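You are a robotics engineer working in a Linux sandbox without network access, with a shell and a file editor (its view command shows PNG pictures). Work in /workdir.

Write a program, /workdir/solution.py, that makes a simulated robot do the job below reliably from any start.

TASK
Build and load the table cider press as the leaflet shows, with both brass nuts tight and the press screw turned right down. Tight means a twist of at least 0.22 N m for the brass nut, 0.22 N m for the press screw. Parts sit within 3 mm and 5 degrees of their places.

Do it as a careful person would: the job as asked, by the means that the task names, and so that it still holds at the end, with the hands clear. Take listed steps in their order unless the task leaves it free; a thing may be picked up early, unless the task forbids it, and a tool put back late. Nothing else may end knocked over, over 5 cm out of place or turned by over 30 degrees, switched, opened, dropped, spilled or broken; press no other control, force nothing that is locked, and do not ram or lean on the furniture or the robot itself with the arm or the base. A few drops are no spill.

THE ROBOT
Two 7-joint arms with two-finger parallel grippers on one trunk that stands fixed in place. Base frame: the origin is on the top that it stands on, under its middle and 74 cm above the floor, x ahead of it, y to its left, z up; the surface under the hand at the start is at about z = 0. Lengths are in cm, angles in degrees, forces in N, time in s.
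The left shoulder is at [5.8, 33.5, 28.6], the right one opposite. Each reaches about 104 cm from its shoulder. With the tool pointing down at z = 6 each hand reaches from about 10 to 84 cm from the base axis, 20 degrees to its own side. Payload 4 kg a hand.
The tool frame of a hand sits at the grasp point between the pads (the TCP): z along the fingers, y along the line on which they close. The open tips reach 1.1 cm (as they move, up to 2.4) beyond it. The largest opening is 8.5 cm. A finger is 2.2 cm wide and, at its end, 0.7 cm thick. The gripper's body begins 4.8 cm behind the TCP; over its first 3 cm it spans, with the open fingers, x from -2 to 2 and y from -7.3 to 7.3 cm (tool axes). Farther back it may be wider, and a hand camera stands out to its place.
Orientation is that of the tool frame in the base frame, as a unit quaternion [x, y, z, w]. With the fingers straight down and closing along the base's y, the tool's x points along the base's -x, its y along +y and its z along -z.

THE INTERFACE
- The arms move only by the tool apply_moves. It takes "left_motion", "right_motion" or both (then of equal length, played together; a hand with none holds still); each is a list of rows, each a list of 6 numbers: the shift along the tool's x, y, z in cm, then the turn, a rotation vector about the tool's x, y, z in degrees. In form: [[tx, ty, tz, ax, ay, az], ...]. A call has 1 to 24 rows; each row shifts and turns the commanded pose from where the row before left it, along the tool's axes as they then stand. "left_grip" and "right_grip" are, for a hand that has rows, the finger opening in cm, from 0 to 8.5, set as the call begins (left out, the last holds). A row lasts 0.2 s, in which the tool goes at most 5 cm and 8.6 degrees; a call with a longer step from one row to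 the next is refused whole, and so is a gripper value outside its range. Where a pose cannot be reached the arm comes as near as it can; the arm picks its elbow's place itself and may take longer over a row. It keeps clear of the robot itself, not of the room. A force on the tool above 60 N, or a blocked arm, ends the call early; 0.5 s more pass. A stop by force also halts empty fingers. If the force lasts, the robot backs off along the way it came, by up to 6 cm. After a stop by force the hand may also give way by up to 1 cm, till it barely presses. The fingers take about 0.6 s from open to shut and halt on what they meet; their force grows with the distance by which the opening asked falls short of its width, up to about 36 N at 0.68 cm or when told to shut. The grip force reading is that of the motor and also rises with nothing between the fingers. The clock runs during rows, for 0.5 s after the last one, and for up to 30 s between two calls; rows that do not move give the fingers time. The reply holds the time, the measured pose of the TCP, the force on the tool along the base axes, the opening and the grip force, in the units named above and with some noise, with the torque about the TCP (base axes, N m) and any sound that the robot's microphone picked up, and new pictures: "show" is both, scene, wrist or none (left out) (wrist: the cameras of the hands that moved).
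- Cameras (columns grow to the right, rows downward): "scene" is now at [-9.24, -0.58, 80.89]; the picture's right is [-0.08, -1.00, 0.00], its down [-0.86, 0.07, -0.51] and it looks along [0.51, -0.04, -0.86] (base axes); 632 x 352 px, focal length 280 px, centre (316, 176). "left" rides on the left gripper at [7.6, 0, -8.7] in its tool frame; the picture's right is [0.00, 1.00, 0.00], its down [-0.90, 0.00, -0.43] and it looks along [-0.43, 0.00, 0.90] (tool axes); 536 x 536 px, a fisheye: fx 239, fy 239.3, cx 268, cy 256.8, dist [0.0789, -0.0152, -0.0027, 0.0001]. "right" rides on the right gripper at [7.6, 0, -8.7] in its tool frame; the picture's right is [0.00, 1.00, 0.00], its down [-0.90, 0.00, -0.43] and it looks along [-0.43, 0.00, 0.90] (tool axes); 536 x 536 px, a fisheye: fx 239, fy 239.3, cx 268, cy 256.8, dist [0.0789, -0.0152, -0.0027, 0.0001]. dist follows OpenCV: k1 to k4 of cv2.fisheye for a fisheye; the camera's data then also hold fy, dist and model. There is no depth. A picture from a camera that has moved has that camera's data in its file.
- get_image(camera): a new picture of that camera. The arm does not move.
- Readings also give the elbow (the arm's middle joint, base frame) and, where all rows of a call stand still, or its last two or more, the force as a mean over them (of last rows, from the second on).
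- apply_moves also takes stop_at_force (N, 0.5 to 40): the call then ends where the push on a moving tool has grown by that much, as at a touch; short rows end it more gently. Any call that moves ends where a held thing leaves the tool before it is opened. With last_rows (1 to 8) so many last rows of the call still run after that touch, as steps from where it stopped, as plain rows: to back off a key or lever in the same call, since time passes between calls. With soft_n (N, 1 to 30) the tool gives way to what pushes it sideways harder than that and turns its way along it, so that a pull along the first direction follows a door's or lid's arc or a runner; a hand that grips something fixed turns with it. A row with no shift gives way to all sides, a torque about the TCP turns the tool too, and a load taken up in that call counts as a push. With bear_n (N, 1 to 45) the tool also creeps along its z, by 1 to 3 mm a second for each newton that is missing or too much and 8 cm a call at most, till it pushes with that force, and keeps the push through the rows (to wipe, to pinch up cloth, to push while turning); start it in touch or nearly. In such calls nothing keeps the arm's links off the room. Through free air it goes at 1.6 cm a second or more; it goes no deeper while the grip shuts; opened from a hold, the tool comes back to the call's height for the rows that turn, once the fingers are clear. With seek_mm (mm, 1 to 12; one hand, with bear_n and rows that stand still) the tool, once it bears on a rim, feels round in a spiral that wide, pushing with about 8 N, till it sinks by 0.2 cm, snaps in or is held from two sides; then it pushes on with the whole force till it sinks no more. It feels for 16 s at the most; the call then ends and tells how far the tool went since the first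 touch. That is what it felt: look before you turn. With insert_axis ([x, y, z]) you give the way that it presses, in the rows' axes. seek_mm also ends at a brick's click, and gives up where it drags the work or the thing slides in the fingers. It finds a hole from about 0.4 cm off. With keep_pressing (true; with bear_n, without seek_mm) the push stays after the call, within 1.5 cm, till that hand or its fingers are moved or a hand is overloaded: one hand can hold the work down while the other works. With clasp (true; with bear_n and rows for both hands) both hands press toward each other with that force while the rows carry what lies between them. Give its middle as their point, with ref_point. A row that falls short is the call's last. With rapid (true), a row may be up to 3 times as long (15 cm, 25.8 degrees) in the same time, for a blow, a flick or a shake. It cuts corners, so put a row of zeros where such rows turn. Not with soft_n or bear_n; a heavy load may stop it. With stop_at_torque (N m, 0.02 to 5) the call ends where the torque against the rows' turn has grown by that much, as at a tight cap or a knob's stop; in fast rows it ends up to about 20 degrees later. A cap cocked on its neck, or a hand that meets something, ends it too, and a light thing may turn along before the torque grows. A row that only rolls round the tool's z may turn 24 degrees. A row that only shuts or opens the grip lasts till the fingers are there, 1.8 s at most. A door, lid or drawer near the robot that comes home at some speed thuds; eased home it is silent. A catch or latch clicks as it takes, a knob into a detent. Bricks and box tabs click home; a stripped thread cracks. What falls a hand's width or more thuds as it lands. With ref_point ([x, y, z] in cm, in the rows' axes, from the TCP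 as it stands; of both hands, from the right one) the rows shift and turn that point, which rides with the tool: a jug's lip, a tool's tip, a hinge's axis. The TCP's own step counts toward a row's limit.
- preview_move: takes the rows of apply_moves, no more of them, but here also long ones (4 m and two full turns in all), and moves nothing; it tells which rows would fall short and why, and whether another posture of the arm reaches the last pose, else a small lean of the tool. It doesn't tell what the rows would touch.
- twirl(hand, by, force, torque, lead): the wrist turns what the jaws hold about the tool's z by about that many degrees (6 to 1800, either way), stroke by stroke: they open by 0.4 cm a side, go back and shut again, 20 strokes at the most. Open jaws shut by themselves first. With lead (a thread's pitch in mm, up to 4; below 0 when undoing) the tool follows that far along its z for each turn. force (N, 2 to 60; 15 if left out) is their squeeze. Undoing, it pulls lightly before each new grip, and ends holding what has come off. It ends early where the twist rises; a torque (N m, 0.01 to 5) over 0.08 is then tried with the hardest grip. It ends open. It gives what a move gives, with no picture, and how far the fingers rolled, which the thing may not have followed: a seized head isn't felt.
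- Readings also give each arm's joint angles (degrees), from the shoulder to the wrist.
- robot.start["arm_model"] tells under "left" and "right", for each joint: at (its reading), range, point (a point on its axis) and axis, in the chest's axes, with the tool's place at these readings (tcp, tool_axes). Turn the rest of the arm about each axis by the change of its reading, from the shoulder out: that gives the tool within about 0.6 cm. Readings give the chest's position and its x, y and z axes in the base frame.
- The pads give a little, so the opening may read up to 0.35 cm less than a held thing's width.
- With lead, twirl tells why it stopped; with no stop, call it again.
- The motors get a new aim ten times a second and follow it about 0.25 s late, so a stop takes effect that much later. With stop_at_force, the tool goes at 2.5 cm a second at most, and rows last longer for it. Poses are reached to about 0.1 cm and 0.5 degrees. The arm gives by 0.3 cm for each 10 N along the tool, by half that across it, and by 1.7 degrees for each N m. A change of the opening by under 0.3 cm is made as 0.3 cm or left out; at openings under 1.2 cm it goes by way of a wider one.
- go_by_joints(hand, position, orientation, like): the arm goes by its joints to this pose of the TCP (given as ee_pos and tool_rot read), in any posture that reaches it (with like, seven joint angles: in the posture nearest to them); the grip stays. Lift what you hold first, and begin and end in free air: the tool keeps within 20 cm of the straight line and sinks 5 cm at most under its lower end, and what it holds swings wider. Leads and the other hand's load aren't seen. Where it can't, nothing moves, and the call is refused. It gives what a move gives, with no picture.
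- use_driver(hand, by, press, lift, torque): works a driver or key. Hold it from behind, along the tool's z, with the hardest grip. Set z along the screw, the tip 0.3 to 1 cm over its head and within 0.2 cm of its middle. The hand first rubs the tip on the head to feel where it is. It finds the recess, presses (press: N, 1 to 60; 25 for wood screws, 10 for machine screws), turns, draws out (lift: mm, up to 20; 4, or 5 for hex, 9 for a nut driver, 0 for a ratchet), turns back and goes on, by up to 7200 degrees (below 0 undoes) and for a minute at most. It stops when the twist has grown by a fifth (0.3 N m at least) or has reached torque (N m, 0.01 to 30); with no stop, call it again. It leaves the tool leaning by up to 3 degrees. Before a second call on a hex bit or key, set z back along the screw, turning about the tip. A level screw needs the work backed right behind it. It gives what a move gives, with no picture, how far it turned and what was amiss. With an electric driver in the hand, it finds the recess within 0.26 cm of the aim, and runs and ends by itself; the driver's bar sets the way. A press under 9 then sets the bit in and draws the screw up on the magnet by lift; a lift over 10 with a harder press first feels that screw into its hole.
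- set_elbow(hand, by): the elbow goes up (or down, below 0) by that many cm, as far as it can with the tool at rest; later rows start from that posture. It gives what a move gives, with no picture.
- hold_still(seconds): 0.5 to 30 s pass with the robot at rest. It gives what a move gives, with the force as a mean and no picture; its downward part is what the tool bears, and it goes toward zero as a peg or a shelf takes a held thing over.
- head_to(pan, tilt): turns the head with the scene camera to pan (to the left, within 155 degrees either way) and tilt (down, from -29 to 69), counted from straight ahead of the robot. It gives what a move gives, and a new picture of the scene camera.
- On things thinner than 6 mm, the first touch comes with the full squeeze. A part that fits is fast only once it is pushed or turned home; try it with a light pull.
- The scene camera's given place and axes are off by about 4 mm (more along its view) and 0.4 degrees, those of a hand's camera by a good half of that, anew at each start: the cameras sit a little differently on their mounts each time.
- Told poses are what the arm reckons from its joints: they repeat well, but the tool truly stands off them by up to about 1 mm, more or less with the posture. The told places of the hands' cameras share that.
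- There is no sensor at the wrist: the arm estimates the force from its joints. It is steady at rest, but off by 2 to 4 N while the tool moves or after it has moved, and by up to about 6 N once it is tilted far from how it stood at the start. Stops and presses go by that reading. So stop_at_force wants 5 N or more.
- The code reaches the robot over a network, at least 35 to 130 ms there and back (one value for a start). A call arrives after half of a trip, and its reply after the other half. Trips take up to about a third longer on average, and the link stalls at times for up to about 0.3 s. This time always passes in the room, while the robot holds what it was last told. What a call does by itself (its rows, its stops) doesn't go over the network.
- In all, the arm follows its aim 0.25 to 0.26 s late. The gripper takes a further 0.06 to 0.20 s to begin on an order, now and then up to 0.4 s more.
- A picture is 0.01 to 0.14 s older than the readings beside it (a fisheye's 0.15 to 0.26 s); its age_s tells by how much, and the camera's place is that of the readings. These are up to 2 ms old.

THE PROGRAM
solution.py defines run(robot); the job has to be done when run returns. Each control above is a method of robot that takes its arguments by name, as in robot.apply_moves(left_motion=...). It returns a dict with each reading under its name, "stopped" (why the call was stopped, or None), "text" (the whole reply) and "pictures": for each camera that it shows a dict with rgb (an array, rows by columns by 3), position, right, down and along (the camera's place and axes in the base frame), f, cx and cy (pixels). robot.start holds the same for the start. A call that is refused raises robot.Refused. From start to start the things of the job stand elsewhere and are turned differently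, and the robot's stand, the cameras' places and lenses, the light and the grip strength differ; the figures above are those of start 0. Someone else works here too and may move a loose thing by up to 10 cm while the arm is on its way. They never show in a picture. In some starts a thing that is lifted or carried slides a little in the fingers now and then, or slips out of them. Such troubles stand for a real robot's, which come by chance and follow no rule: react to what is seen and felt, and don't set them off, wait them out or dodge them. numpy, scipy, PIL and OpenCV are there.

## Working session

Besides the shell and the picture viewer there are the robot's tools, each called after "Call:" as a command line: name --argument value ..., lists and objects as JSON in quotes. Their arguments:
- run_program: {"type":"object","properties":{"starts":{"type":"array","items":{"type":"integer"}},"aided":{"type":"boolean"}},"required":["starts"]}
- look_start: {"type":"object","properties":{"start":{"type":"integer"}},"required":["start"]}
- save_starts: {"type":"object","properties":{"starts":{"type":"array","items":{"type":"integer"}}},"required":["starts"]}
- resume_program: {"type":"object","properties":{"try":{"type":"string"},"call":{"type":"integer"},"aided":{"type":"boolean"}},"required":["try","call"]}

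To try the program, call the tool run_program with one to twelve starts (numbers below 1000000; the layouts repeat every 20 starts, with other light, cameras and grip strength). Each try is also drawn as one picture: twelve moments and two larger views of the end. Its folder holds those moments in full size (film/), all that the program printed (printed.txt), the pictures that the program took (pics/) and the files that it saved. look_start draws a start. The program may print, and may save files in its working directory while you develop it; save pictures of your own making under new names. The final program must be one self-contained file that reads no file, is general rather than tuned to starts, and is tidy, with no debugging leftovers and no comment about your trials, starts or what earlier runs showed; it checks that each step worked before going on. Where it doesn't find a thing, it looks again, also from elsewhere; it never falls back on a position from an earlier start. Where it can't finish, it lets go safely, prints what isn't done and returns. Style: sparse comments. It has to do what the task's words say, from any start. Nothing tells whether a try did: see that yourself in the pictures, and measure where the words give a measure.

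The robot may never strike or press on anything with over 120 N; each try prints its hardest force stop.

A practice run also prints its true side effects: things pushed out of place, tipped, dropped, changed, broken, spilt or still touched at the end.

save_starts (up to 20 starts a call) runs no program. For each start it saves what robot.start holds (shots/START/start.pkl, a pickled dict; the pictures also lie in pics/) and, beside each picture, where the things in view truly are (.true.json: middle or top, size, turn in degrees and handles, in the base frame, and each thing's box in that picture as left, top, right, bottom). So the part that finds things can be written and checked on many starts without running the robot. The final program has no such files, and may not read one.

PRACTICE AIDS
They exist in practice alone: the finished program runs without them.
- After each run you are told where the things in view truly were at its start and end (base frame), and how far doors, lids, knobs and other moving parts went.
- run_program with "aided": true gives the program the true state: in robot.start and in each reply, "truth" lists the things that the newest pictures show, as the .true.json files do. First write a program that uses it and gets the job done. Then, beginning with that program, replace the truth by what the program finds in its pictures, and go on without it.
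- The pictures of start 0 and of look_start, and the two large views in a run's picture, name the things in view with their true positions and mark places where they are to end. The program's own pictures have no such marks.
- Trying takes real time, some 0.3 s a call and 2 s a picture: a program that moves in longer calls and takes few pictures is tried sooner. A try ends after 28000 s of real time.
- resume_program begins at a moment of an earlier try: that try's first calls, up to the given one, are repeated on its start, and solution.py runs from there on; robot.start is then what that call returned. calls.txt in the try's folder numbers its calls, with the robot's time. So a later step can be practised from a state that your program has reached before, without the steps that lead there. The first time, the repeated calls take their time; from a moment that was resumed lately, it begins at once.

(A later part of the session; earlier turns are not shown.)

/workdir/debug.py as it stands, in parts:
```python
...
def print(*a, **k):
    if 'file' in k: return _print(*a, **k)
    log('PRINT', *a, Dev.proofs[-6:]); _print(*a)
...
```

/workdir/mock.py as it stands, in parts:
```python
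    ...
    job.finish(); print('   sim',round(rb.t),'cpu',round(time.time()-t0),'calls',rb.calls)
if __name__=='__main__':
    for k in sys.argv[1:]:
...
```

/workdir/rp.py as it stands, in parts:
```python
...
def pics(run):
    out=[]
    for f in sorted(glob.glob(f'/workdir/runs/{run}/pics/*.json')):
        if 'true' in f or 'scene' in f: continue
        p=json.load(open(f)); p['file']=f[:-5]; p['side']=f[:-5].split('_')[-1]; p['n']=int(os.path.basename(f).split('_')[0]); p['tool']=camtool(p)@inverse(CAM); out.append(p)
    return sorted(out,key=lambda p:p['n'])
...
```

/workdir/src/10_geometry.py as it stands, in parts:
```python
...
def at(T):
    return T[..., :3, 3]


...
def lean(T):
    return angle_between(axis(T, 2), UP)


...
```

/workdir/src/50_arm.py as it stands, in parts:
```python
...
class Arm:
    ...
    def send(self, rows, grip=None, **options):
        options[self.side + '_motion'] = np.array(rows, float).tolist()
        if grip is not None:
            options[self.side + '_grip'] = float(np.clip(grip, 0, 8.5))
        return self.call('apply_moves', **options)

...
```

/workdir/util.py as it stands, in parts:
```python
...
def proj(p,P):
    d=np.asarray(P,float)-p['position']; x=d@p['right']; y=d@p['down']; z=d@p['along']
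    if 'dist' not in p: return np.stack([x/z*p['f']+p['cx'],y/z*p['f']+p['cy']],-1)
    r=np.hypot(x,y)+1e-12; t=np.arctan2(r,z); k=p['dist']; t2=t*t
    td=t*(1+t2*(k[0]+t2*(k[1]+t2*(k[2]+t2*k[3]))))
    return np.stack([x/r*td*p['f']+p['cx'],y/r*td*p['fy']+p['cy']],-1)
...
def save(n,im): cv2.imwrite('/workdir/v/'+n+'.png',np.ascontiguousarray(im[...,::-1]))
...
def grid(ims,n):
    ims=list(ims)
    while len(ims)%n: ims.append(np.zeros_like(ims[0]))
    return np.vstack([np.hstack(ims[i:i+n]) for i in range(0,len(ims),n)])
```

Call:
run_program --starts '[100,101,102,103,104,105,106,107,108,109,110,111]' --aided false

```text
start 100: the program ran to its end; ended at 1561 s after 527 calls; force stops 0; side effects: none; picture: runs/021_start100/film.png
truly, at the start (base frame, cm): slotted foot ring middle [57.3, -27.6, 2.3], turned 135.0 degrees; press stave middle [20.4, 33.6, 6.2], turned -55.0 degrees; press stave middle [8.8, 23.4, 6.2], turned 12.0 degrees; press stave middle [23.3, 16.3, 6.2], turned -135.0 degrees; press stave middle [13.1, 19.7, 6.2], turned 0.0 degrees; press stave middle [18.7, 15.3, 6.2], turned -129.0 degrees; press stave middle [42.3, 23.6, 6.2], turned -75.0 degrees; press stave middle [28.7, 35.9, 6.2], turned 158.0 degrees; press stave middle [23.9, 22.1, 6.2], turned -118.0 degrees; press stave middle [20.7, 12.4, 6.2], turned 124.0 degrees; press stave middle [12.4, 9.8, 6.2], turned -86.0 degrees; top hoop middle [82.3, -27.8, 2.2], turned -129.0 degrees; apple pulp bag middle [68.5, -13.3, 5.2], turned 135.0 degrees; pressing plate middle [68.0, -43.7, 3.2], turned 86.0 degrees; cross beam middle [54.8, 3.9, 2.2], turned 135.0 degrees; washer middle [25.1, 33.6, 2.2], turned 135.0 degrees
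truly, at the end (base frame, cm): slotted foot ring middle [42.9, -8.1, 4.7], turned 170.0 degrees; press stave middle [39.7, -13.9, 8.6], turned -118.0 degrees; press stave middle [36.3, -6.9, 8.6], turned -10.0 degrees; press stave middle [38.2, -3.4, 8.6], turned 134.0 degrees; press stave middle [49.4, -9.2, 8.6], turned 170.0 degrees; press stave middle [48.7, -5.1, 8.6], turned -154.0 degrees; press stave middle [41.9, -1.6, 8.6], turned -82.0 degrees; press stave middle [43.8, -14.6, 8.6], turned 98.0 degrees; press stave middle [36.9, -11.0, 8.6], turned -154.0 degrees; press stave middle [47.4, -12.8, 8.6], turned 134.0 degrees; press stave middle [45.9, -2.2, 8.6], turned -118.0 degrees; top hoop middle [42.8, -8.2, 13.0], turned -10.0 degrees; apple pulp bag middle [42.8, -8.2, 8.1], turned 150.0 degrees; pressing plate middle [42.8, -8.3, 12.1], turned 130.0 degrees; cross beam middle [42.7, -8.2, 17.8], turned 135.0 degrees; washer middle [50.5, -16.0, 19.0], turned 74.0 degrees
Trying again: the top hoop slipped out

start 101: the program ran to its end; ended at 7654 s after 800 calls; force stops 0; side effects: none; picture: runs/021_start101/film.png
truly, at the start (base frame, cm): slotted foot ring middle [62.5, -27.3, 2.3], turned -46.0 degrees; press stave middle [43.8, 28.7, 6.2], turned 37.0 degrees; press stave middle [39.7, 40.5, 6.2], turned -54.0 degrees; press stave middle [26.7, 18.6, 6.2], turned -25.0 degrees; press stave middle [26.8, 27.0, 6.2], turned -135.0 degrees; press stave middle [32.7, 29.6, 6.2], turned 129.0 degrees; press stave middle [39.3, 18.9, 6.2], turned -58.0 degrees; press stave middle [48.1, 29.1, 6.2], turned -73.0 degrees; press stave middle [19.3, 29.2, 6.2], turned -110.0 degrees; press stave middle [21.7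, 23.7, 6.2], turned -25.0 degrees; press stave middle [25.8, 24.8, 6.2], turned 44.0 degrees; top hoop middle [89.3, -17.4, 2.2], turned -134.0 degrees; apple pulp bag middle [76.9, -4.6, 5.2], turned 33.0 degrees; pressing plate middle [77.2, -36.0, 3.2], turned -26.0 degrees; cross beam middle [61.9, 11.0, 2.2], turned 135.0 degrees; washer middle [32.2, 40.7, 2.2], turned 135.0 degrees
truly, at the end (base frame, cm): slotted foot ring middle [49.9, -1.1, 4.7], turned -9.0 degrees; press stave middle [43.4, 0.0, 8.6], turned -9.0 degrees; press stave middle [56.5, -2.1, 8.6], turned -9.0 degrees; press stave middle [54.6, -5.7, 8.6], turned -45.0 degrees; press stave middle [44.0, -4.1, 8.6], turned -153.0 degrees; press stave middle [51.0, -7.5, 8.6], turned 99.0 degrees; press stave middle [45.2, 3.6, 8.6], turned 135.0 degrees; press stave middle [47.0, -7.0, 8.6], turned -117.0 degrees; press stave middle [52.8, 4.8, 8.6], turned -117.0 degrees; press stave middle [48.9, 5.4, 8.6], turned -81.0 degrees; press stave middle [55.8, 2.0, 8.6], turned 27.0 degrees; top hoop middle [49.8, -1.2, 13.0], turned -15.0 degrees; apple pulp bag middle [49.8, -1.2, 8.1], turned 47.0 degrees; pressing plate middle [49.9, -1.2, 12.1], turned 3.0 degrees; cross beam middle [50.0, -1.2, 17.8], turned 135.0 degrees; washer middle [42.2, 6.7, 19.0], turned 75.0 degrees
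Trying again: the brass nut slipped out
Trying again: the brass nut slipped out
Trying again: the brass nut slipped out
Trying again: the brass nut is not down and tight
Trying again: the brass nut is not down and tight
Trying again: the brass nut is not down and tight
Trying again: the brass nut is not down and tight
Trying again: the brass nut is not down and tight
Trying again: the brass nut is not down and tight
Trying again: the brass nut is not down and tight
Trying again: the brass nut is not down and tight
Trying again: the brass nut is not down and tight
Trying again: the brass nut is not down and tight
Trying again: the brass nut is not down and tight
Trying again: the brass nut is not down and tight
Trying again: the brass nut is not down and tight
Trying again: the brass nut is not down and tight
Stopping: the brass nut is not down and tight
Not done: brass nut not tight
Not done: press screw, 0 of 1 in place

start 102: the program ran to its end; ended at 2017 s after 677 calls; force stops 0; side effects: none; picture: runs/021_start102/film.png
truly, at the start (base frame, cm): slotted foot ring middle [57.3, -27.6, 2.3], turned 135.0 degrees; press stave middle [33.0, 31.9, 6.2], turned 139.0 degrees; press stave middle [38.3, 9.7, 6.2], turned 60.0 degrees; press stave middle [11.6, 21.2, 6.2], turned 25.0 degrees; press stave middle [14.5, 22.3, 6.2], turned -133.0 degrees; press stave middle [19.5, 12.0, 6.2], turned -130.0 degrees; press stave middle [23.0, 9.6, 6.2], turned -67.0 degrees; press stave middle [32.5, 18.3, 6.2], turned 45.0 degrees; press stave middle [16.7, 27.6, 6.2], turned -67.0 degrees; press stave middle [13.4, 13.5, 6.2], turned -135.0 degrees; press stave middle [23.8, 25.5, 6.2], turned -110.0 degrees; top hoop middle [85.2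, -25.6, 2.1], turned -180.0 degrees; apple pulp bag middle [68.5, -13.3, 5.2], turned 135.0 degrees; pressing plate middle [71.2, -45.2, 3.2], turned 0.0 degrees; cross beam middle [54.8, 3.9, 2.2], turned 135.0 degrees; washer middle [25.1, 33.6, 2.2], turned 135.0 degrees
truly, at the end (base frame, cm): slotted foot ring middle [42.8, -8.2, 4.7], turned 178.0 degrees; press stave middle [44.5, -14.5, 8.6], turned 106.0 degrees; press stave middle [48.2, -4.5, 8.6], turned 34.0 degrees; press stave middle [40.5, -14.3, 8.6], turned -110.0 degrees; press stave middle [36.2, -7.9, 8.6], turned 178.0 degrees; press stave middle [45.0, -2.0, 8.6], turned -110.0 degrees; press stave middle [48.0, -12.3, 8.6], turned -39.0 degrees; press stave middle [37.3, -11.9, 8.6], turned 34.0 degrees; press stave middle [41.0, -1.9, 8.6], turned -74.0 degrees; press stave middle [49.4, -8.4, 8.6], turned 177.0 degrees; press stave middle [37.6, -4.1, 8.6], turned 142.0 degrees; top hoop middle [42.8, -8.0, 13.0], turned -180.0 degrees; apple pulp bag middle [42.9, -8.0, 8.1], turned 150.0 degrees; pressing plate middle [42.9, -8.1, 12.1], turned 46.0 degrees; cross beam middle [42.9, -8.1, 17.8], turned 135.0 degrees; washer middle [50.6, -15.8, 19.0], turned 82.0 degrees
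Trying again: the stave does not go in
Trying again: the stave does not go in

start 103: the program ran to its end; ended at 1595 s after 520 calls; force stops 0; side effects: none; picture: runs/021_start103/film.png
truly, at the start (base frame, cm): slotted foot ring middle [57.3, -27.6, 2.3], turned 135.0 degrees; press stave middle [10.4, 8.8, 6.2], turned -40.0 degrees; press stave middle [29.4, 34.7, 6.2], turned 35.0 degrees; press stave middle [13.9, 18.8, 6.2], turned 147.0 degrees; press stave middle [17.2, 17.5, 6.2], turned 100.0 degrees; press stave middle [19.4, 24.8, 6.2], turned 124.0 degrees; press stave middle [33.0, 21.2, 6.2], turned -41.0 degrees; press stave middle [46.8, 19.4, 6.2], turned 11.0 degrees; press stave middle [22.2, 21.7, 6.2], turned -44.0 degrees; press stave middle [9.9, 13.0, 6.2], turned -127.0 degrees; press stave middle [11.8, 21.7, 6.2], turned -55.0 degrees; top hoop middle [79.2, -26.1, 2.2], turned 135.0 degrees; apple pulp bag middle [68.5, -13.3, 5.2], turned 135.0 degrees; pressing plate middle [71.2, -43.4, 3.2], turned 57.0 degrees; cross beam middle [54.8, 3.9, 2.2], turned 135.0 degrees; washer middle [25.1, 33.6, 2.2], turned 135.0 degrees
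truly, at the end (base frame, cm): slotted foot ring middle [42.8, -8.2, 4.7], turned 172.0 degrees; press stave middle [48.7, -5.1, 8.6], turned 28.0 degrees; press stave middle [49.4, -9.1, 8.6], turned -8.0 degrees; press stave middle [39.8, -14.1, 8.6], turned 64.0 degrees; press stave middle [45.7, -2.2, 8.6], turned 64.0 degrees; press stave middle [41.7, -1.6, 8.6], turned 100.0 degrees; press stave middle [47.5, -12.7, 8.6], turned -44.0 degrees; press stave middle [36.9, -11.3, 8.6], turned 28.0 degrees; press stave middle [38.1, -3.5, 8.6], turned 136.0 degrees; press stave middle [36.3, -7.1, 8.6], turned 172.0 degrees; press stave middle [43.9, -14.7, 8.6], turned -80.0 degrees; top hoop middle [42.8, -8.1, 13.0], turned 148.0 degrees; apple pulp bag middle [42.8, -8.2, 8.1], turned 135.0 degrees; pressing plate middle [42.8, -8.1, 12.1], turned 103.0 degrees; cross beam middle [42.8, -8.2, 17.8], turned 135.0 degrees; washer middle [50.5, -15.9, 19.0], turned 81.0 degrees

start 104: the program ran to its end; ended at 1744 s after 591 calls; force stops 0; side effects: none; picture: runs/021_start104/film.png
truly, at the start (base frame, cm): slotted foot ring middle [57.3, -27.6, 2.3], turned 135.0 degrees; press stave middle [37.2, 24.2, 6.2], turned -136.0 degrees; press stave middle [7.8, 11.2, 6.2], turned 174.0 degrees; press stave middle [14.4, 7.3, 6.2], turned -150.0 degrees; press stave middle [25.9, 21.2, 6.2], turned 3.0 degrees; press stave middle [16.8, 15.0, 6.2], turned -36.0 degrees; press stave middle [15.2, -6.3, 0.5], turned -47.0 degrees; press stave middle [31.1, 34.2, 6.2], turned -133.0 degrees; press stave middle [17.0, 9.9, 6.2], turned -135.0 degrees; press stave middle [12.9, 22.1, 6.2], turned 24.0 degrees; press stave middle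 [9.8, 17.1, 6.2], turned -135.0 degrees; top hoop middle [82.3, -28.3, 2.2], turned 134.0 degrees; apple pulp bag middle [69.2, -12.1, 5.2], turned -40.0 degrees; pressing plate middle [71.3, -47.6, 3.0], turned 13.0 degrees; cross beam middle [54.8, 3.9, 2.2], turned 135.0 degrees; washer middle [25.1, 33.6, 2.2], turned 135.0 degrees
truly, at the end (base frame, cm): slotted foot ring middle [42.8, -8.1, 4.7], turned 172.0 degrees; press stave middle [37.0, -11.2, 8.6], turned -152.0 degrees; press stave middle [48.6, -4.9, 8.6], turned -152.0 degrees; press stave middle [39.9, -14.0, 8.6], turned -116.0 degrees; press stave middle [47.6, -12.6, 8.6], turned -44.0 degrees; press stave middle [41.7, -1.5, 8.6], turned -80.0 degrees; press stave middle [45.7, -2.1, 8.6], turned 64.0 degrees; press stave middle [36.3, -7.2, 8.6], turned 172.0 degrees; press stave middle [38.0, -3.5, 8.6], turned 136.0 degrees; press stave middle [44.0, -14.6, 8.6], turned 100.0 degrees; press stave middle [49.4, -8.9, 8.6], turned 172.0 degrees; top hoop middle [42.8, -8.0, 13.0], turned 164.0 degrees; apple pulp bag middle [42.8, -8.1, 8.1], turned -25.0 degrees; pressing plate middle [42.9, -8.1, 12.1], turned 73.0 degrees; cross beam middle [42.9, -8.1, 17.8], turned 135.0 degrees; washer middle [50.6, -15.8, 19.0], turned 74.0 degrees
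Trying again: the stave has shifted in the fingers
Trying again: the press screw is hard to get at

start 105: the program ran to its end; ended at 1588 s after 533 calls; force stops 0; side effects: none; picture: runs/021_start105/film.png
truly, at the start (base frame, cm): slotted foot ring middle [53.2, -30.8, 2.3], turned -127.0 degrees; press stave middle [25.5, -2.5, 6.2], turned -42.0 degrees; press stave middle [33.7, 5.9, 6.2], turned -46.0 degrees; press stave middle [11.9, 10.6, 6.2], turned 35.0 degrees; press stave middle [13.5, 18.6, 6.2], turned 130.0 degrees; press stave middle [27.3, 26.3, 6.2], turned -115.0 degrees; press stave middle [21.7, -0.8, 6.2], turned 64.0 degrees; press stave middle [8.1, -0.8, 1.5], turned -50.0 degrees; press stave middle [4.7, 17.0, 6.2], turned 26.0 degrees; press stave middle [17.3, 15.8, 6.2], turned 126.0 degrees; press stave middle [34.1, 26.9, 6.2], turned 84.0 degrees; top hoop middle [79.2, -26.2, 2.2], turned 135.0 degrees; apple pulp bag middle [68.4, -13.3, 5.2], turned 135.0 degrees; pressing plate middle [69.2, -44.5, 3.2], turned 112.0 degrees; cross beam middle [52.5, 7.4, 2.2], turned 127.0 degrees; washer middle [25.1, 33.6, 2.2], turned 135.0 degrees
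truly, at the end (base frame, cm): slotted foot ring middle [42.7, -8.2, 4.7], turned -81.0 degrees; press stave middle [47.4, -12.8, 8.6], turned -45.0 degrees; press stave middle [38.1, -3.5, 8.6], turned 136.0 degrees; press stave middle [36.2, -7.2, 8.6], turned -8.0 degrees; press stave middle [39.7, -14.0, 8.6], turned 63.0 degrees; press stave middle [48.6, -5.1, 8.6], turned -153.0 degrees; press stave middle [36.9, -11.2, 8.6], turned 27.0 degrees; press stave middle [43.7, -14.7, 8.6], turned -81.0 degrees; press stave middle [41.7, -1.6, 8.6], turned 99.0 degrees; top hoop middle [42.8, -8.1, 13.0], turned 162.0 degrees; apple pulp bag middle [42.6, -8.1, 8.1], turned 150.0 degrees; pressing plate middle [42.6, -8.0, 12.1], turned 156.0 degrees; cross beam middle [42.8, -8.2, 17.8], turned 135.0 degrees; washer middle [50.5, -15.9, 19.0], turned 81.0 degrees; washer middle [35.0, -0.4, 19.0], turned 113.0 degrees; brass nut middle [50.5, -15.9, 20.1], turned 64.0 degrees

start 106: the program ran to its end; ended at 2185 s after 1026 calls; force stops 0; side effects: none; picture: runs/021_start106/film.png
truly, at the start (base frame, cm): slotted foot ring middle [57.3, -27.6, 2.3], turned 135.0 degrees; press stave middle [27.2, 7.2, 6.2], turned 163.0 degrees; press stave middle [19.7, 1.5, 6.2], turned -70.0 degrees; press stave middle [14.3, 19.0, 6.2], turned 90.0 degrees; press stave middle [12.6, 23.2, 6.2], turned 31.0 degrees; press stave middle [7.0, 14.6, 6.2], turned 33.0 degrees; press stave middle [43.8, 20.3, 6.2], turned 110.0 degrees; press stave middle [25.5, -1.2, 6.2], turned 98.0 degrees; press stave middle [19.0, 14.6, 6.2], turned 6.0 degrees; press stave middle [17.0, 26.9, 6.2], turned 4.0 degrees; press stave middle [32.2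, 29.1, 6.2], turned -99.0 degrees; top hoop middle [79.2, -26.1, 2.2], turned 135.0 degrees; apple pulp bag middle [68.5, -13.3, 5.2], turned 135.0 degrees; pressing plate middle [66.4, -46.4, 3.2], turned -105.0 degrees; cross beam middle [54.8, 3.9, 2.2], turned 135.0 degrees; washer middle [25.1, 33.6, 2.2], turned 135.0 degrees
truly, at the end (base frame, cm): slotted foot ring middle [42.8, -8.2, 4.7], turned 172.0 degrees; press stave middle [47.5, -12.8, 8.6], turned 136.0 degrees; press stave middle [39.9, -14.1, 8.6], turned -116.0 degrees; press stave middle [37.0, -11.2, 8.6], turned 28.0 degrees; press stave middle [36.3, -7.2, 8.6], turned -8.0 degrees; press stave middle [49.4, -9.2, 8.6], turned 172.0 degrees; press stave middle [41.7, -1.7, 8.6], turned 99.0 degrees; press stave middle [48.7, -5.1, 8.6], turned 28.0 degrees; press stave middle [38.1, -3.5, 8.6], turned -44.0 degrees; press stave middle [44.0, -14.7, 8.6], turned -80.0 degrees; top hoop middle [42.8, -8.1, 13.0], turned 178.0 degrees; apple pulp bag middle [42.7, -8.0, 8.1], turned 150.0 degrees; pressing plate middle [42.7, -8.2, 12.1], turned -61.0 degrees; cross beam middle [42.8, -8.1, 17.8], turned 135.0 degrees; washer middle [50.5, -15.9, 19.0], turned 81.0 degrees; washer middle [35.0, -0.3, 19.0], turned 114.0 degrees
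Trying again: the foot ring slipped out
Trying again: the brass nut is not where it was
Trying again: the brass nut is not where it was
Trying again: a brass nut is not to be found
Trying again: no room for the fingers at the brass nut
Trying again: the brass nut is not in its place
Trying again: the brass nut is not where it was
Trying again: a brass nut is not to be found
Trying again: the brass nut is not where it was
Trying again: a brass nut is not to be found
Trying again: a brass nut is not to be found
Trying again: a brass nut is not to be found
Trying again: a brass nut is not to be found
Trying again: a brass nut is not to be found
Trying again: the brass nut is not where it was
Stopping: a brass nut is not to be found
Not done: brass nut, 1 of 2 in place
Not done: press screw, 0 of 1 in place

start 107: the program ran to its end; ended at 1666 s after 553 calls; force stops 0; side effects: none; picture: runs/021_start107/film.png
truly, at the start (base frame, cm): slotted foot ring middle [57.3, -27.6, 2.3], turned 135.0 degrees; press stave middle [18.2, 32.0, 6.2], turned -15.0 degrees; press stave middle [28.1, 2.6, 6.2], turned 47.0 degrees; press stave middle [9.1, 14.1, 6.2], turned 54.0 degrees; press stave middle [15.5, 17.6, 6.2], turned -149.0 degrees; press stave middle [22.3, 23.3, 6.2], turned -15.0 degrees; press stave middle [18.2, -11.6, 0.5], turned -29.0 degrees; press stave middle [31.2, 19.3, 6.2], turned 39.0 degrees; press stave middle [20.6, 12.9, 6.2], turned 37.0 degrees; press stave middle [18.3, 25.3, 6.2], turned -140.0 degrees; press stave middle [27.7, 26.7, 6.2], turned 110.0 degrees; top hoop middle [86.1, -27.2, 2.0], turned -31.0 degrees; apple pulp bag middle [68.5, -13.3, 5.2], turned 135.0 degrees; pressing plate middle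 [73.3, -45.7, 3.0], turned -73.0 degrees; cross beam middle [54.8, 3.9, 2.2], turned 135.0 degrees; washer middle [25.1, 33.6, 2.2], turned 135.0 degrees
truly, at the end (base frame, cm): slotted foot ring middle [42.9, -8.1, 4.7], turned 172.0 degrees; press stave middle [44.0, -14.5, 8.6], turned 100.0 degrees; press stave middle [48.7, -4.9, 8.6], turned 28.0 degrees; press stave middle [45.8, -2.1, 8.6], turned 64.0 degrees; press stave middle [36.3, -7.1, 8.6], turned 172.0 degrees; press stave middle [47.6, -12.6, 8.6], turned -44.0 degrees; press stave middle [41.8, -1.5, 8.6], turned -80.0 degrees; press stave middle [49.4, -9.0, 8.6], turned -8.0 degrees; press stave middle [38.1, -3.5, 8.6], turned -44.0 degrees; press stave middle [37.0, -11.1, 8.6], turned -152.0 degrees; press stave middle [40.0, -14.0, 8.6], turned 64.0 degrees; top hoop middle [42.8, -8.1, 13.0], turned 29.0 degrees; apple pulp bag middle [42.8, -8.2, 8.1], turned 135.0 degrees; pressing plate middle [42.7, -8.1, 12.1], turned -12.0 degrees; cross beam middle [42.9, -8.1, 17.8], turned 135.0 degrees; washer middle [50.5, -15.9, 19.0], turned 77.0 degrees

start 108: the program ran to its end; ended at 1500 s after 500 calls; force stops 0; side effects: none; picture: runs/021_start108/film.png
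truly, at the start (base frame, cm): slotted foot ring middle [57.3, -27.6, 2.3], turned 135.0 degrees; press stave middle [21.3, -0.9, 6.2], turned -168.0 degrees; press stave middle [32.3, 4.3, 6.2], turned -9.0 degrees; press stave middle [33.6, 28.5, 6.2], turned 3.0 degrees; press stave middle [16.8, 26.6, 6.2], turned -155.0 degrees; press stave middle [22.7, 23.8, 6.2], turned -25.0 degrees; press stave middle [42.6, 21.6, 6.2], turned 174.0 degrees; press stave middle [28.9, -10.7, 6.2], turned 18.0 degrees; press stave middle [19.3, 11.7, 6.2], turned 0.0 degrees; press stave middle [16.1, 17.4, 6.2], turned -2.0 degrees; press stave middle [14.1, 21.8, 6.2], turned -120.0 degrees; top hoop middle [83.2, -31.2, 2.2], turned -142.0 degrees; apple pulp bag middle [68.7, -14.2, 5.2], turned 108.0 degrees; pressing plate middle [67.5, -41.9, 3.2], turned 157.0 degrees; cross beam middle [58.6, 6.9, 2.2], turned -43.0 degrees; washer middle [25.1, 33.6, 2.2], turned 135.0 degrees
truly, at the end (base frame, cm): slotted foot ring middle [42.7, -8.2, 4.7], turned 171.0 degrees; press stave middle [36.9, -11.2, 8.6], turned -153.0 degrees; press stave middle [48.6, -5.2, 8.6], turned 27.0 degrees; press stave middle [36.3, -7.2, 8.6], turned -9.0 degrees; press stave middle [39.8, -14.1, 8.6], turned -118.0 degrees; press stave middle [41.7, -1.7, 8.6], turned -81.0 degrees; press stave middle [49.3, -9.2, 8.6], turned 171.0 degrees; press stave middle [38.1, -3.5, 8.6], turned -45.0 degrees; press stave middle [47.5, -12.9, 8.6], turned -45.0 degrees; press stave middle [43.8, -14.7, 8.6], turned -81.0 degrees; press stave middle [45.8, -2.3, 8.6], turned -117.0 degrees; top hoop middle [42.8, -8.2, 13.0], turned -113.0 degrees; apple pulp bag middle [42.7, -8.3,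 8.1], turned 138.0 degrees; pressing plate middle [42.7, -8.3, 12.1], turned -157.0 degrees; cross beam middle [42.7, -8.3, 17.8], turned -45.0 degrees; washer middle [50.4, -16.0, 19.0], turned 74.0 degrees

start 109: the program ran to its end; ended at 1819 s after 614 calls; force stops 0; side effects: none; picture: runs/021_start109/film.png
truly, at the start (base frame, cm): slotted foot ring middle [54.4, -34.2, 2.3], turned 46.0 degrees; press stave middle [35.9, -17.8, 6.2], turned 30.0 degrees; press stave middle [25.7, -3.5, 6.2], turned -16.0 degrees; press stave middle [18.1, 27.3, 6.2], turned 58.0 degrees; press stave middle [12.9, 18.7, 6.2], turned -108.0 degrees; press stave middle [34.6, 28.7, 6.2], turned 6.0 degrees; press stave middle [10.3, 2.0, 1.1], turned 45.0 degrees; press stave middle [13.9, 37.8, 0.5], turned -173.0 degrees; press stave middle [25.2, 22.9, 6.2], turned 80.0 degrees; press stave middle [20.7, 12.4, 6.2], turned 94.0 degrees; press stave middle [5.2, 16.4, 6.2], turned -138.0 degrees; top hoop middle [84.6, -32.1, 2.2], turned -112.0 degrees; apple pulp bag middle [71.8, -10.8, 5.2], turned 108.0 degrees; pressing plate middle [67.1, -44.5, 3.2], turned 134.0 degrees; cross beam middle [54.8, 3.9, 2.2], turned 135.0 degrees; washer middle [25.1, 33.6, 2.2], turned 135.0 degrees
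truly, at the end (base frame, cm): slotted foot ring middle [42.8, -8.2, 4.7], turned 100.0 degrees; press stave middle [48.6, -5.1, 8.6], turned 28.0 degrees; press stave middle [47.5, -12.8, 8.6], turned -44.0 degrees; press stave middle [39.8, -14.2, 8.6], turned -116.0 degrees; press stave middle [49.3, -9.1, 8.6], turned -8.0 degrees; press stave middle [41.7, -1.7, 8.6], turned -80.0 degrees; press stave middle [43.9, -14.8, 8.6], turned -80.0 degrees; press stave middle [36.9, -11.3, 8.6], turned 28.0 degrees; press stave middle [38.0, -3.6, 8.6], turned -44.0 degrees; press stave middle [36.2, -7.3, 8.6], turned 172.0 degrees; top hoop middle [42.7, -8.2, 13.0], turned -83.0 degrees; apple pulp bag middle [42.7, -8.2, 8.1], turned 123.0 degrees; pressing plate middle [42.7, -8.1, 12.1], turned 178.0 degrees; cross beam middle [42.7, -8.2, 17.8], turned 135.0 degrees; washer middle [50.5, -16.0, 19.0], turned 84.0 degrees; washer middle [35.0, -0.5, 19.0], turned 114.0 degrees
Trying again: no room for the fingers at the stave
Trying again: no way to take the stave where it was
Trying again: the jaws miss the brass nut

start 110: the program ran to its end; ended at 1601 s after 526 calls; force stops 0; side effects: none; picture: runs/021_start110/film.png
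truly, at the start (base frame, cm): slotted foot ring middle [64.3, -20.5, 2.3], turned 135.0 degrees; press stave middle [21.9, 36.8, 6.2], turned 60.0 degrees; press stave middle [17.9, 32.9, 6.2], turned -30.0 degrees; press stave middle [26.2, 23.0, 6.2], turned -1.0 degrees; press stave middle [31.9, 28.4, 6.2], turned 158.0 degrees; press stave middle [19.4, 26.0, 6.2], turned -103.0 degrees; press stave middle [35.0, -13.0, 0.5], turned -150.0 degrees; press stave middle [40.7, 10.6, 6.2], turned 124.0 degrees; press stave middle [29.4, 31.3, 6.2], turned -75.0 degrees; press stave middle [20.4, 20.6, 6.2], turned -135.0 degrees; press stave middle [17.8, 18.1, 6.2], turned -3.0 degrees; top hoop middle [94.4, -23.6, 2.0], turned 77.0 degrees; apple pulp bag middle [75.5, -6.2, 5.2], turned 135.0 degrees; pressing plate middle [75.0, -35.9, 3.2], turned -14.0 degrees; cross beam middle [61.9, 11.0, 2.2], turned 135.0 degrees; washer middle [32.2, 40.7, 2.2], turned 135.0 degrees
truly, at the end (base frame, cm): slotted foot ring middle [49.9, -1.1, 4.7], turned 172.0 degrees; press stave middle [44.1, -4.2, 8.6], turned 27.0 degrees; press stave middle [43.3, -0.2, 8.6], turned 172.0 degrees; press stave middle [54.6, -5.8, 8.6], turned -45.0 degrees; press stave middle [48.8, 5.4, 8.6], turned 99.0 degrees; press stave middle [55.8, 1.9, 8.6], turned -152.0 degrees; press stave middle [52.9, 4.8, 8.6], turned 63.0 degrees; press stave middle [51.0, -7.6, 8.6], turned -81.0 degrees; press stave middle [47.0, -7.0, 8.6], turned -116.0 degrees; press stave middle [45.2, 3.5, 8.6], turned 136.0 degrees; press stave middle [56.4, -2.1, 8.6], turned -9.0 degrees; top hoop middle [50.0, -1.0, 13.0], turned 113.0 degrees; apple pulp bag middle [49.9, -0.9, 8.1], turned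 150.0 degrees; pressing plate middle [49.9, -1.1, 12.1], turned 30.0 degrees; cross beam middle [50.0, -1.1, 17.8], turned 134.0 degrees; washer middle [42.2, 6.7, 19.0], turned 89.0 degrees

start 111: the program ran to its end; ended at 1596 s after 515 calls; force stops 0; side effects: none; picture: runs/021_start111/film.png
truly, at the start (base frame, cm): slotted foot ring middle [57.3, -27.6, 2.3], turned 135.0 degrees; press stave middle [30.5, 35.0, 6.2], turned -106.0 degrees; press stave middle [44.3, 21.6, 6.2], turned -38.0 degrees; press stave middle [29.1, 22.2, 6.2], turned -61.0 degrees; press stave middle [18.2, 12.9, 6.2], turned -76.0 degrees; press stave middle [30.0, 29.3, 6.2], turned -147.0 degrees; press stave middle [33.2, 31.4, 6.2], turned -66.0 degrees; press stave middle [18.7, -1.3, 6.2], turned 24.0 degrees; press stave middle [13.2, 20.1, 6.2], turned 4.0 degrees; press stave middle [13.4, 13.5, 6.2], turned -135.0 degrees; press stave middle [5.9, 17.3, 6.2], turned 26.0 degrees; top hoop middle [79.2, -26.2, 2.2], turned 135.0 degrees; apple pulp bag middle [68.4, -13.3, 5.2], turned 135.0 degrees; pressing plate middle [73.5, -44.6, 3.1], turned -31.0 degrees; cross beam middle [56.2, 8.8, 2.2], turned -38.0 degrees; washer middle [25.1, 33.6, 2.2], turned 135.0 degrees
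truly, at the end (base frame, cm): slotted foot ring middle [42.8, -8.0, 4.7], turned 170.0 degrees; press stave middle [36.9, -11.0, 8.6], turned -153.0 degrees; press stave middle [41.8, -1.5, 8.6], turned -81.0 degrees; press stave middle [47.5, -12.7, 8.6], turned -46.0 degrees; press stave middle [39.8, -13.9, 8.6], turned -118.0 degrees; press stave middle [48.7, -5.1, 8.6], turned -153.0 degrees; press stave middle [45.8, -2.1, 8.6], turned -117.0 degrees; press stave middle [38.1, -3.4, 8.6], turned -46.0 degrees; press stave middle [43.7, -14.6, 8.6], turned -81.0 degrees; press stave middle [49.3, -9.1, 8.6], turned 170.0 degrees; press stave middle [36.3, -6.9, 8.6], turned -9.0 degrees; top hoop middle [42.8, -8.1, 13.0], turned 45.0 degrees; apple pulp bag middle [42.9, -8.1, 8.1], turned 150.0 degrees; pressing plate middle [42.8, -8.1, 12.1], turned 17.0 degrees; cross beam middle [42.7, -8.1, 17.8], turned -45.0 degrees; washer middle [50.6, -15.9, 19.0], turned 96.0 degrees
```

View /workdir/runs/021_start101/film.png

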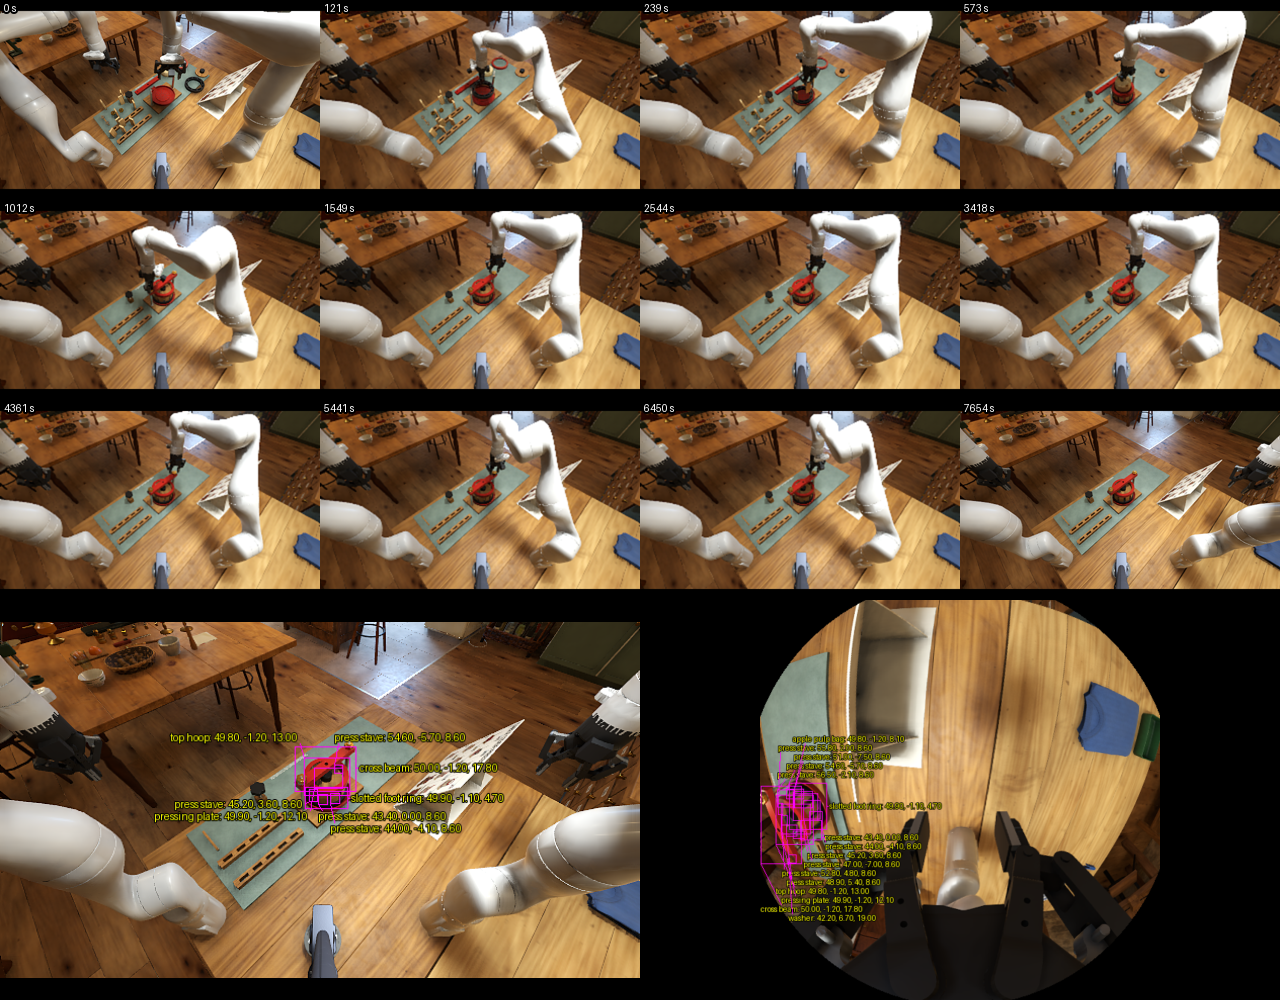

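```bash
cd /workdir; ls runs/021_start101 runs/021_start101/pics | head -20; ls runs/021_start101/pics | wc -l; awk '{print $1,$2,$4}' runs/021_start101/calls.txt | sed -n 380,640p | sed 's/apply_moves/m/' | tr '\n' ';'
```

```text
runs/021_start101:
calls.txt
film
film.png
pics
printed.txt
solution.py

runs/021_start101/pics:
000_left.json
000_left.png
000_right.json
000_right.png
000_scene.json
000_scene.png
005_right.json
005_right.png
008_right.json
008_right.png
012_right.json
394
380 728.4 m;381 731.2 m;382 732.4 m;383 734.0 m;384 735.0 m;385 738.4 m;386 739.8 set_elbow;387 740.8 m;388 742.9 m;389 743.9 m;390 746.2 m;391 747.7 m;392 749.4 m;393 751.0 m;394 754.4 m;395 755.4 m;396 756.4 m;397 758.0 m;398 759.1 m;399 760.2 m;400 761.2 m;401 763.6 m;402 764.8 m;403 766.4 m;404 767.5 m;405 770.0 m;406 771.0 m;407 773.1 m;408 774.1 m;409 776.4 m;410 778.0 m;411 779.1 m;412 780.8 m;413 783.8 m;414 784.8 m;415 786.9 m;416 788.0 m;417 789.8 m;418 790.8 m;419 792.5 m;420 793.5 m;421 796.0 m;422 797.0 m;423 799.1 m;424 800.2 m;425 802.5 m;426 804.3 m;427 806.0 m;428 807.6 m;429 809.1 m;430 811.0 m;431 812.1 m;432 813.9 m;433 815.0 m;434 816.8 m;435 817.9 m;436 819.7 m;437 820.7 m;438 823.4 m;439 824.6 m;440 826.7 m;441 827.7 m;442 830.0 m;443 831.7 m;444 833.8 m;445 835.4 m;446 836.8 m;447 839.0 m;448 840.1 m;449 842.0 m;450 843.0 m;451 844.8 m;452 845.9 m;453 847.5 m;454 848.6 m;455 851.9 m;456 856.5 m;457 857.5 m;458 859.7 m;459 860.8 m;460 863.2 m;461 864.9 m;462 865.9 m;463 867.5 m;464 872.8 m;465 873.8 m;466 875.0 m;467 876.8 m;468 877.8 m;469 879.0 m;470 879.8 m;471 882.0 m;472 883.0 m;473 884.6 m;474 885.6 m;475 888.1 m;476 889.1 m;477 894.6 m;478 895.9 set_elbow;479 896.9 m;480 899.9 m;481 901.3 m;482 902.8 m;483 952.4 twirl;484 1011.7 twirl;485 1070.9 twirl;486 1083.2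 twirl;487 1103.7 twirl;488 1105.1 m;489 1106.5 m;490 1109.7 m;491 1110.9 set_elbow;492 1111.9 m;493 1117.5 m;494 1118.5 m;495 1121.0 m;496 1122.1 m;497 1127.5 m;498 1128.6 m;499 1132.7 m;500 1134.1 m;501 1135.5 m;502 1195.0 twirl;503 1254.0 twirl;504 1312.4 twirl;505 1371.9 twirl;506 1431.1 twirl;507 1490.1 twirl;508 1549.1 twirl;509 1550.5 m;510 1551.9 m;511 1555.5 m;512 1556.5 m;513 1562.0 m;514 1563.0 m;515 1564.3 m;516 1565.3 m;517 1570.8 m;518 1571.8 m;519 1575.9 m;520 1577.3 m;521 1578.9 m;522 1637.9 twirl;523 1696.9 twirl;524 1756.1 twirl;525 1814.5 twirl;526 1873.4 twirl;527 1932.4 twirl;528 1992.4 twirl;529 1993.7 m;530 1995.1 m;531 1998.8 m;532 1999.8 m;533 2005.2 m;534 2006.3 m;535 2007.5 m;536 2008.5 m;537 2014.0 m;538 2015.0 m;539 2019.1 m;540 2020.5 m;541 2021.9 m;542 2080.9 twirl;543 2139.8 twirl;544 2198.5 twirl;545 2257.4 twirl;546 2316.4 twirl;547 2375.1 twirl;548 2397.1 twirl;549 2398.3 m;550 2399.7 m;551 2403.1 m;552 2404.1 m;553 2409.6 m;554 2410.7 m;555 2411.8 m;556 2412.9 m;557 2418.3 m;558 2419.3 m;559 2423.4 m;560 2424.9 m;561 2426.3 m;562 2485.3 twirl;563 2544.3 twirl;564 2603.2 twirl;565 2662.2 twirl;566 2721.2 twirl;567 2780.0 twirl;568 2838.9 twirl;569 2840.2 m;570 2841.7 m;571 2845.3 m;572 2846.3 m;573 2851.8 m;574 2852.8 m;575 2854.0 m;576 2855.1 m;577 2860.5 m;578 2861.6 m;579 2865.6 m;580 2867.0 m;581 2868.5 m;582 2927.2 twirl;583 2986.2 twirl;584 3045.1 twirl;585 3104.4 twirl;586 3163.3 twirl;587 3222.7 twirl;588 3271.0 twirl;589 3272.2 m;590 3273.6 m;591 3277.1 m;592 3278.1 m;593 3283.6 m;594 3284.6 m;595 3285.8 m;596 3286.8 m;597 3292.3 m;598 3293.4 m;599 3297.3 m;600 3298.7 m;601 3300.3 m;602 3359.3 twirl;603 3418.2 twirl;604 3476.6 twirl;605 3535.6 twirl;606 3594.6 twirl;607 3653.6 twirl;608 3712.6 twirl;609 3714.0 m;610 3715.4 m;611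 3718.8 m;612 3719.9 m;613 3725.3 m;614 3726.4 m;615 3727.6 m;616 3728.6 m;617 3734.1 m;618 3735.1 m;619 3739.0 m;620 3740.4 m;621 3742.1 m;622 3801.0 twirl;623 3860.0 twirl;624 3918.9 twirl;625 3977.9 twirl;626 4036.8 twirl;627 4095.8 twirl;628 4154.9 twirl;629 4156.2 m;630 4157.6 m;631 4161.0 m;632 4162.0 m;633 4167.5 m;634 4168.5 m;635 4169.8 m;636 4170.8 m;637 4176.4 m;638 4177.5 m;639 4181.3 m;640 4182.7 m;
```

```bash
cd /workdir && cat > q7.py <<'E'
from rp import *
import sys
run=sys.argv[1]; a,b=int(sys.argv[2]),int(sys.argv[3])
P=[p for p in pics(run) if a<=p['n']<=b]
for p in P: print(p['n'],p['side'][0],at(p['tool']).round(1),round(180-float(lean(p['tool']))),p.get('time'),end=' | ')
E
OMP_NUM_THREADS=1 python3 q7.py 021_start101 400 600; cat runs/021_start101/pics/012_right.json; cat util.py
```

```text
402 l [42.3  6.6 26.7] 0 None | 405 l [42.3  6.6 24.3] 1 None | 411 l [42.2  6.6 26.6] 0 None | 413 l [22.4 32.9 19. ] 12 None | 415 l [28.5 36.5  9. ] 12 None | 422 l [57.8 -8.4 26.9] 12 None | 425 l [57.8 -8.5 24.4] 12 None | 432 l [57.8 -8.4 26.4] 12 None | 435 l [39.7 21.9 16. ] 0 None | 437 l [37.8 28.7  8.9] 0 None | 444 l [42.2  6.5 27.5] 0 None | 447 l [42.3  6.6 25.2] 0 None | 453 l [42.2  6.6 27.8] 0 None | 455 l [33.9 27.5 15.8] 12 None | 457 l [35.7 34.3  8.9] 12 None | 463 l [33.5 38.  22.3] 0 None | 465 l [24.  31.8 22.3] 0 None | 468 l [24.6 22.2 22.3] 0 None | 470 l [37.  25.7 22.3] 0 None | 472 l [29.8 28.1 15.9] 12 None | 474 l [35.7 31.9  8.8] 12 None | 481 l [32.7 35.5 22.3] 0 None | 483 l [23.6 27.9 22.3] 0 None | 485 l [25.7 18.9 22.3] 0 None | 487 l [40.4 21.  22.3] 0 None | 489 l [29.5 25.9 15.8] 12 None | 491 l [34.1 31.2  8.9] 12 None | 499 l [33.3 33.8 22.3] 0 None | 501 l [23.5 29.8 22.3] 0 None | 503 l [22.  19.9 22.3] 0 None |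 505 l [34.6 21.1 22.2] 0 None | 508 r [29.  24.4 15.7] 0 None | 510 r [32.9 30.1  8.9] 0 None | 516 r [57.4 -9.  27.5] 3 None | 520 r [57.6 -8.9 25. ] 3 None | 526 r [57.7 -8.9 27.4] 3 None | 528 r [42.1  6.7 26.6] 0 None | 531 r [42.1  6.9 26.6] 0 None | 547 r [42.1  6.9 26.6] 0 None | 549 r [42.1  6.6 26.7] 0 None | 551 r [57.6 -8.9 26.6] 0 None | 554 r [57.6 -8.7 26.6] 0 None | 572 r [57.6 -8.7 25.3] 0 None | 574 r [57.6 -8.9 25.3] 0 None | 576 r [57.6 -8.9 25.3] 0 None | 578 r [57.6 -8.7 25.3] 0 None | 596 r [57.6 -8.6 25.4] 0 None | 598 r [57.5 -8.9 25.2] 0 None | 600 r [57.6 -8.9 25.3] 0 None | {"position": [49.99, -6.6, 38.58], "right": [-0.9936, -0.1129, -0.002], "down": [-0.1029, 0.8973, 0.4292], "along": [-0.0466, 0.4267, -0.9032], "f": 239.0, "cx": 268.0, "cy": 256.8, "fy": 239.3, "dist": [0.0789, -0.0152, -0.0027, 0.0001], "model": "fisheye", "age_s": 0.177}import numpy as np, cv2, pickle
def load(f): return pickle.load(open(f,'rb'))
def proj(p,P):
    d=np.asarray(P,float)-p['position']; x=d@p['right']; y=d@p['down']; z=d@p['along']
    if 'dist' not in p: return np.stack([x/z*p['f']+p['cx'],y/z*p['f']+p['cy']],-1)
    r=np.hypot(x,y)+1e-12; t=np.arctan2(r,z); k=p['dist']; t2=t*t
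    td=t*(1+t2*(k[0]+t2*(k[1]+t2*(k[2]+t2*k[3]))))
    return np.stack([x/r*td*p['f']+p['cx'],y/r*td*p['fy']+p['cy']],-1)
def flat(p,fov=90,n=1200):
    g=(np.arange(n)-n/2)/(n/2)*np.tan(np.radians(fov/2)); X,Y=np.meshgrid(g,g)
    P=p['position']+p['along']+X[...,None]*p['right']+Y[...,None]*p['down']
    uv=proj(p,P).astype('f4'); return cv2.remap(p['rgb'],uv[...,0],uv[...,1],cv2.INTER_CUBIC)
def save(n,im): cv2.imwrite('/workdir/v/'+n+'.png',np.ascontiguousarray(im[...,::-1]))
def rays(p,uv):
    uv=np.asarray(uv,float)
    if 'dist' not in p:
        d=p['along']+((uv[...,0]-p['cx'])/p['f'])[...,None]*p['right']+((uv[...,1]-p['cy'])/p['f'])[...,None]*p['down']
        return d/np.linalg.norm(d,axis=-1,keepdims=True)
    x=(uv[...,0]-p['cx'])/p['f']; y=(uv[...,1]-p['cy'])/p['fy']; td=np.hypot(x,y)+1e-12; t=td.copy(); k=p['dist']
    for _ in range(12):
        t2=t*t; t=td/(1+t2*(k[0]+t2*(k[1]+t2*(k[2]+t2*k[3]))))
    s=np.sin(t)/td
    return (x*s)[...,None]*p['right']+(y*s)[...,None]*p['down']+np.cos(t)[...,None]*p['along']
def hit(p,uv,z):
    d=rays(p,uv); return p['position']+d*((z-p['position'][2])/d[...,2])[...,None]
def tri(obs):
    M=np.zeros((3,3));b=np.zeros(3)
    for p,uv in obs:
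        d=rays(p,uv); Q=np.eye(3)-np.outer(d,d); M+=Q; b+=Q@p['position']
    X=np.linalg.solve(M,b); return X.round(2),[np.round(proj(p,X)-uv,1) for p,uv in obs]
def plane(p,o,ex,ey,w,h,s):
    X,Y=np.meshgrid((np.arange(int(w*s))+.5)/s-w/2,h/2-(np.arange(int(h*s))+.5)/s)
    P=np.asarray(o,float)+X[...,None]*np.asarray(ex,float)+Y[...,None]*np.asarray(ey,float)
    uv=proj(p,P).astype('f4'); return cv2.remap(p['rgb'],uv[...,0],uv[...,1],cv2.INTER_CUBIC)
def top(p,c,z,w,s,yaw=0,h=None):
    a=np.radians(yaw); return plane(p,[c[0],c[1],z],[np.cos(a),np.sin(a),0],[-np.sin(a),np.cos(a),0],w,h or w,s)
def grid(ims,n):
    ims=list(ims)
    while len(ims)%n: ims.append(np.zeros_like(ims[0]))
    return np.vstack([np.hstack(ims[i:i+n]) for i in range(0,len(ims),n)])
```

```bash
cd /workdir && cat > q8.py <<'E'
from rp import *
import sys
from PIL import Image
def crop(p,pt,r=45,s=320):
    q=dict(p); 
    for k in ('position','right','down','along'): q[k]=np.array(q[k])
    import util
    uv=util.proj(q,np.array(pt,float)); im=np.array(Image.open(p['file']+'.png').convert('RGB'))
    M=np.array([[s/2/r,0,s/2-uv[0]*s/2/r],[0,s/2/r,s/2-uv[1]*s/2/r]]); o=cv2.warpAffine(im,M,(s,s),flags=cv2.INTER_CUBIC)
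    cv2.putText(o,str(p['n']),(5,20),0,.7,(0,255,255),2); return o
if __name__=='__main__':
    P={p['n']:p for p in pics('021_start101')}
    L=[(455,(35.7,34.3,2)),(457,(35.7,34.3,2)),(474,(35.7,31.9,2)),(491,(34.1,31.2,2)),(508,(32.9,30.1,2)),(510,(32.9,30.1,2)),(516,(57.6,-8.9,25)),(520,(57.6,-8.9,23)),(526,(57.6,-8.9,21)),(528,(42.1,6.7,21)),(547,(42.1,6.7,20)),(551,(57.6,-8.9,21)),(554,(57.6,-8.9,21)),(572,(57.6,-8.9,20)),(574,(57.6,-8.9,20)),(598,(57.6,-8.9,20))]
    save('a',grid([crop(P[n],pt,55) for n,pt in L],4))
E
OMP_NUM_THREADS=1 python3 q8.py
```

```text
(no output)
```

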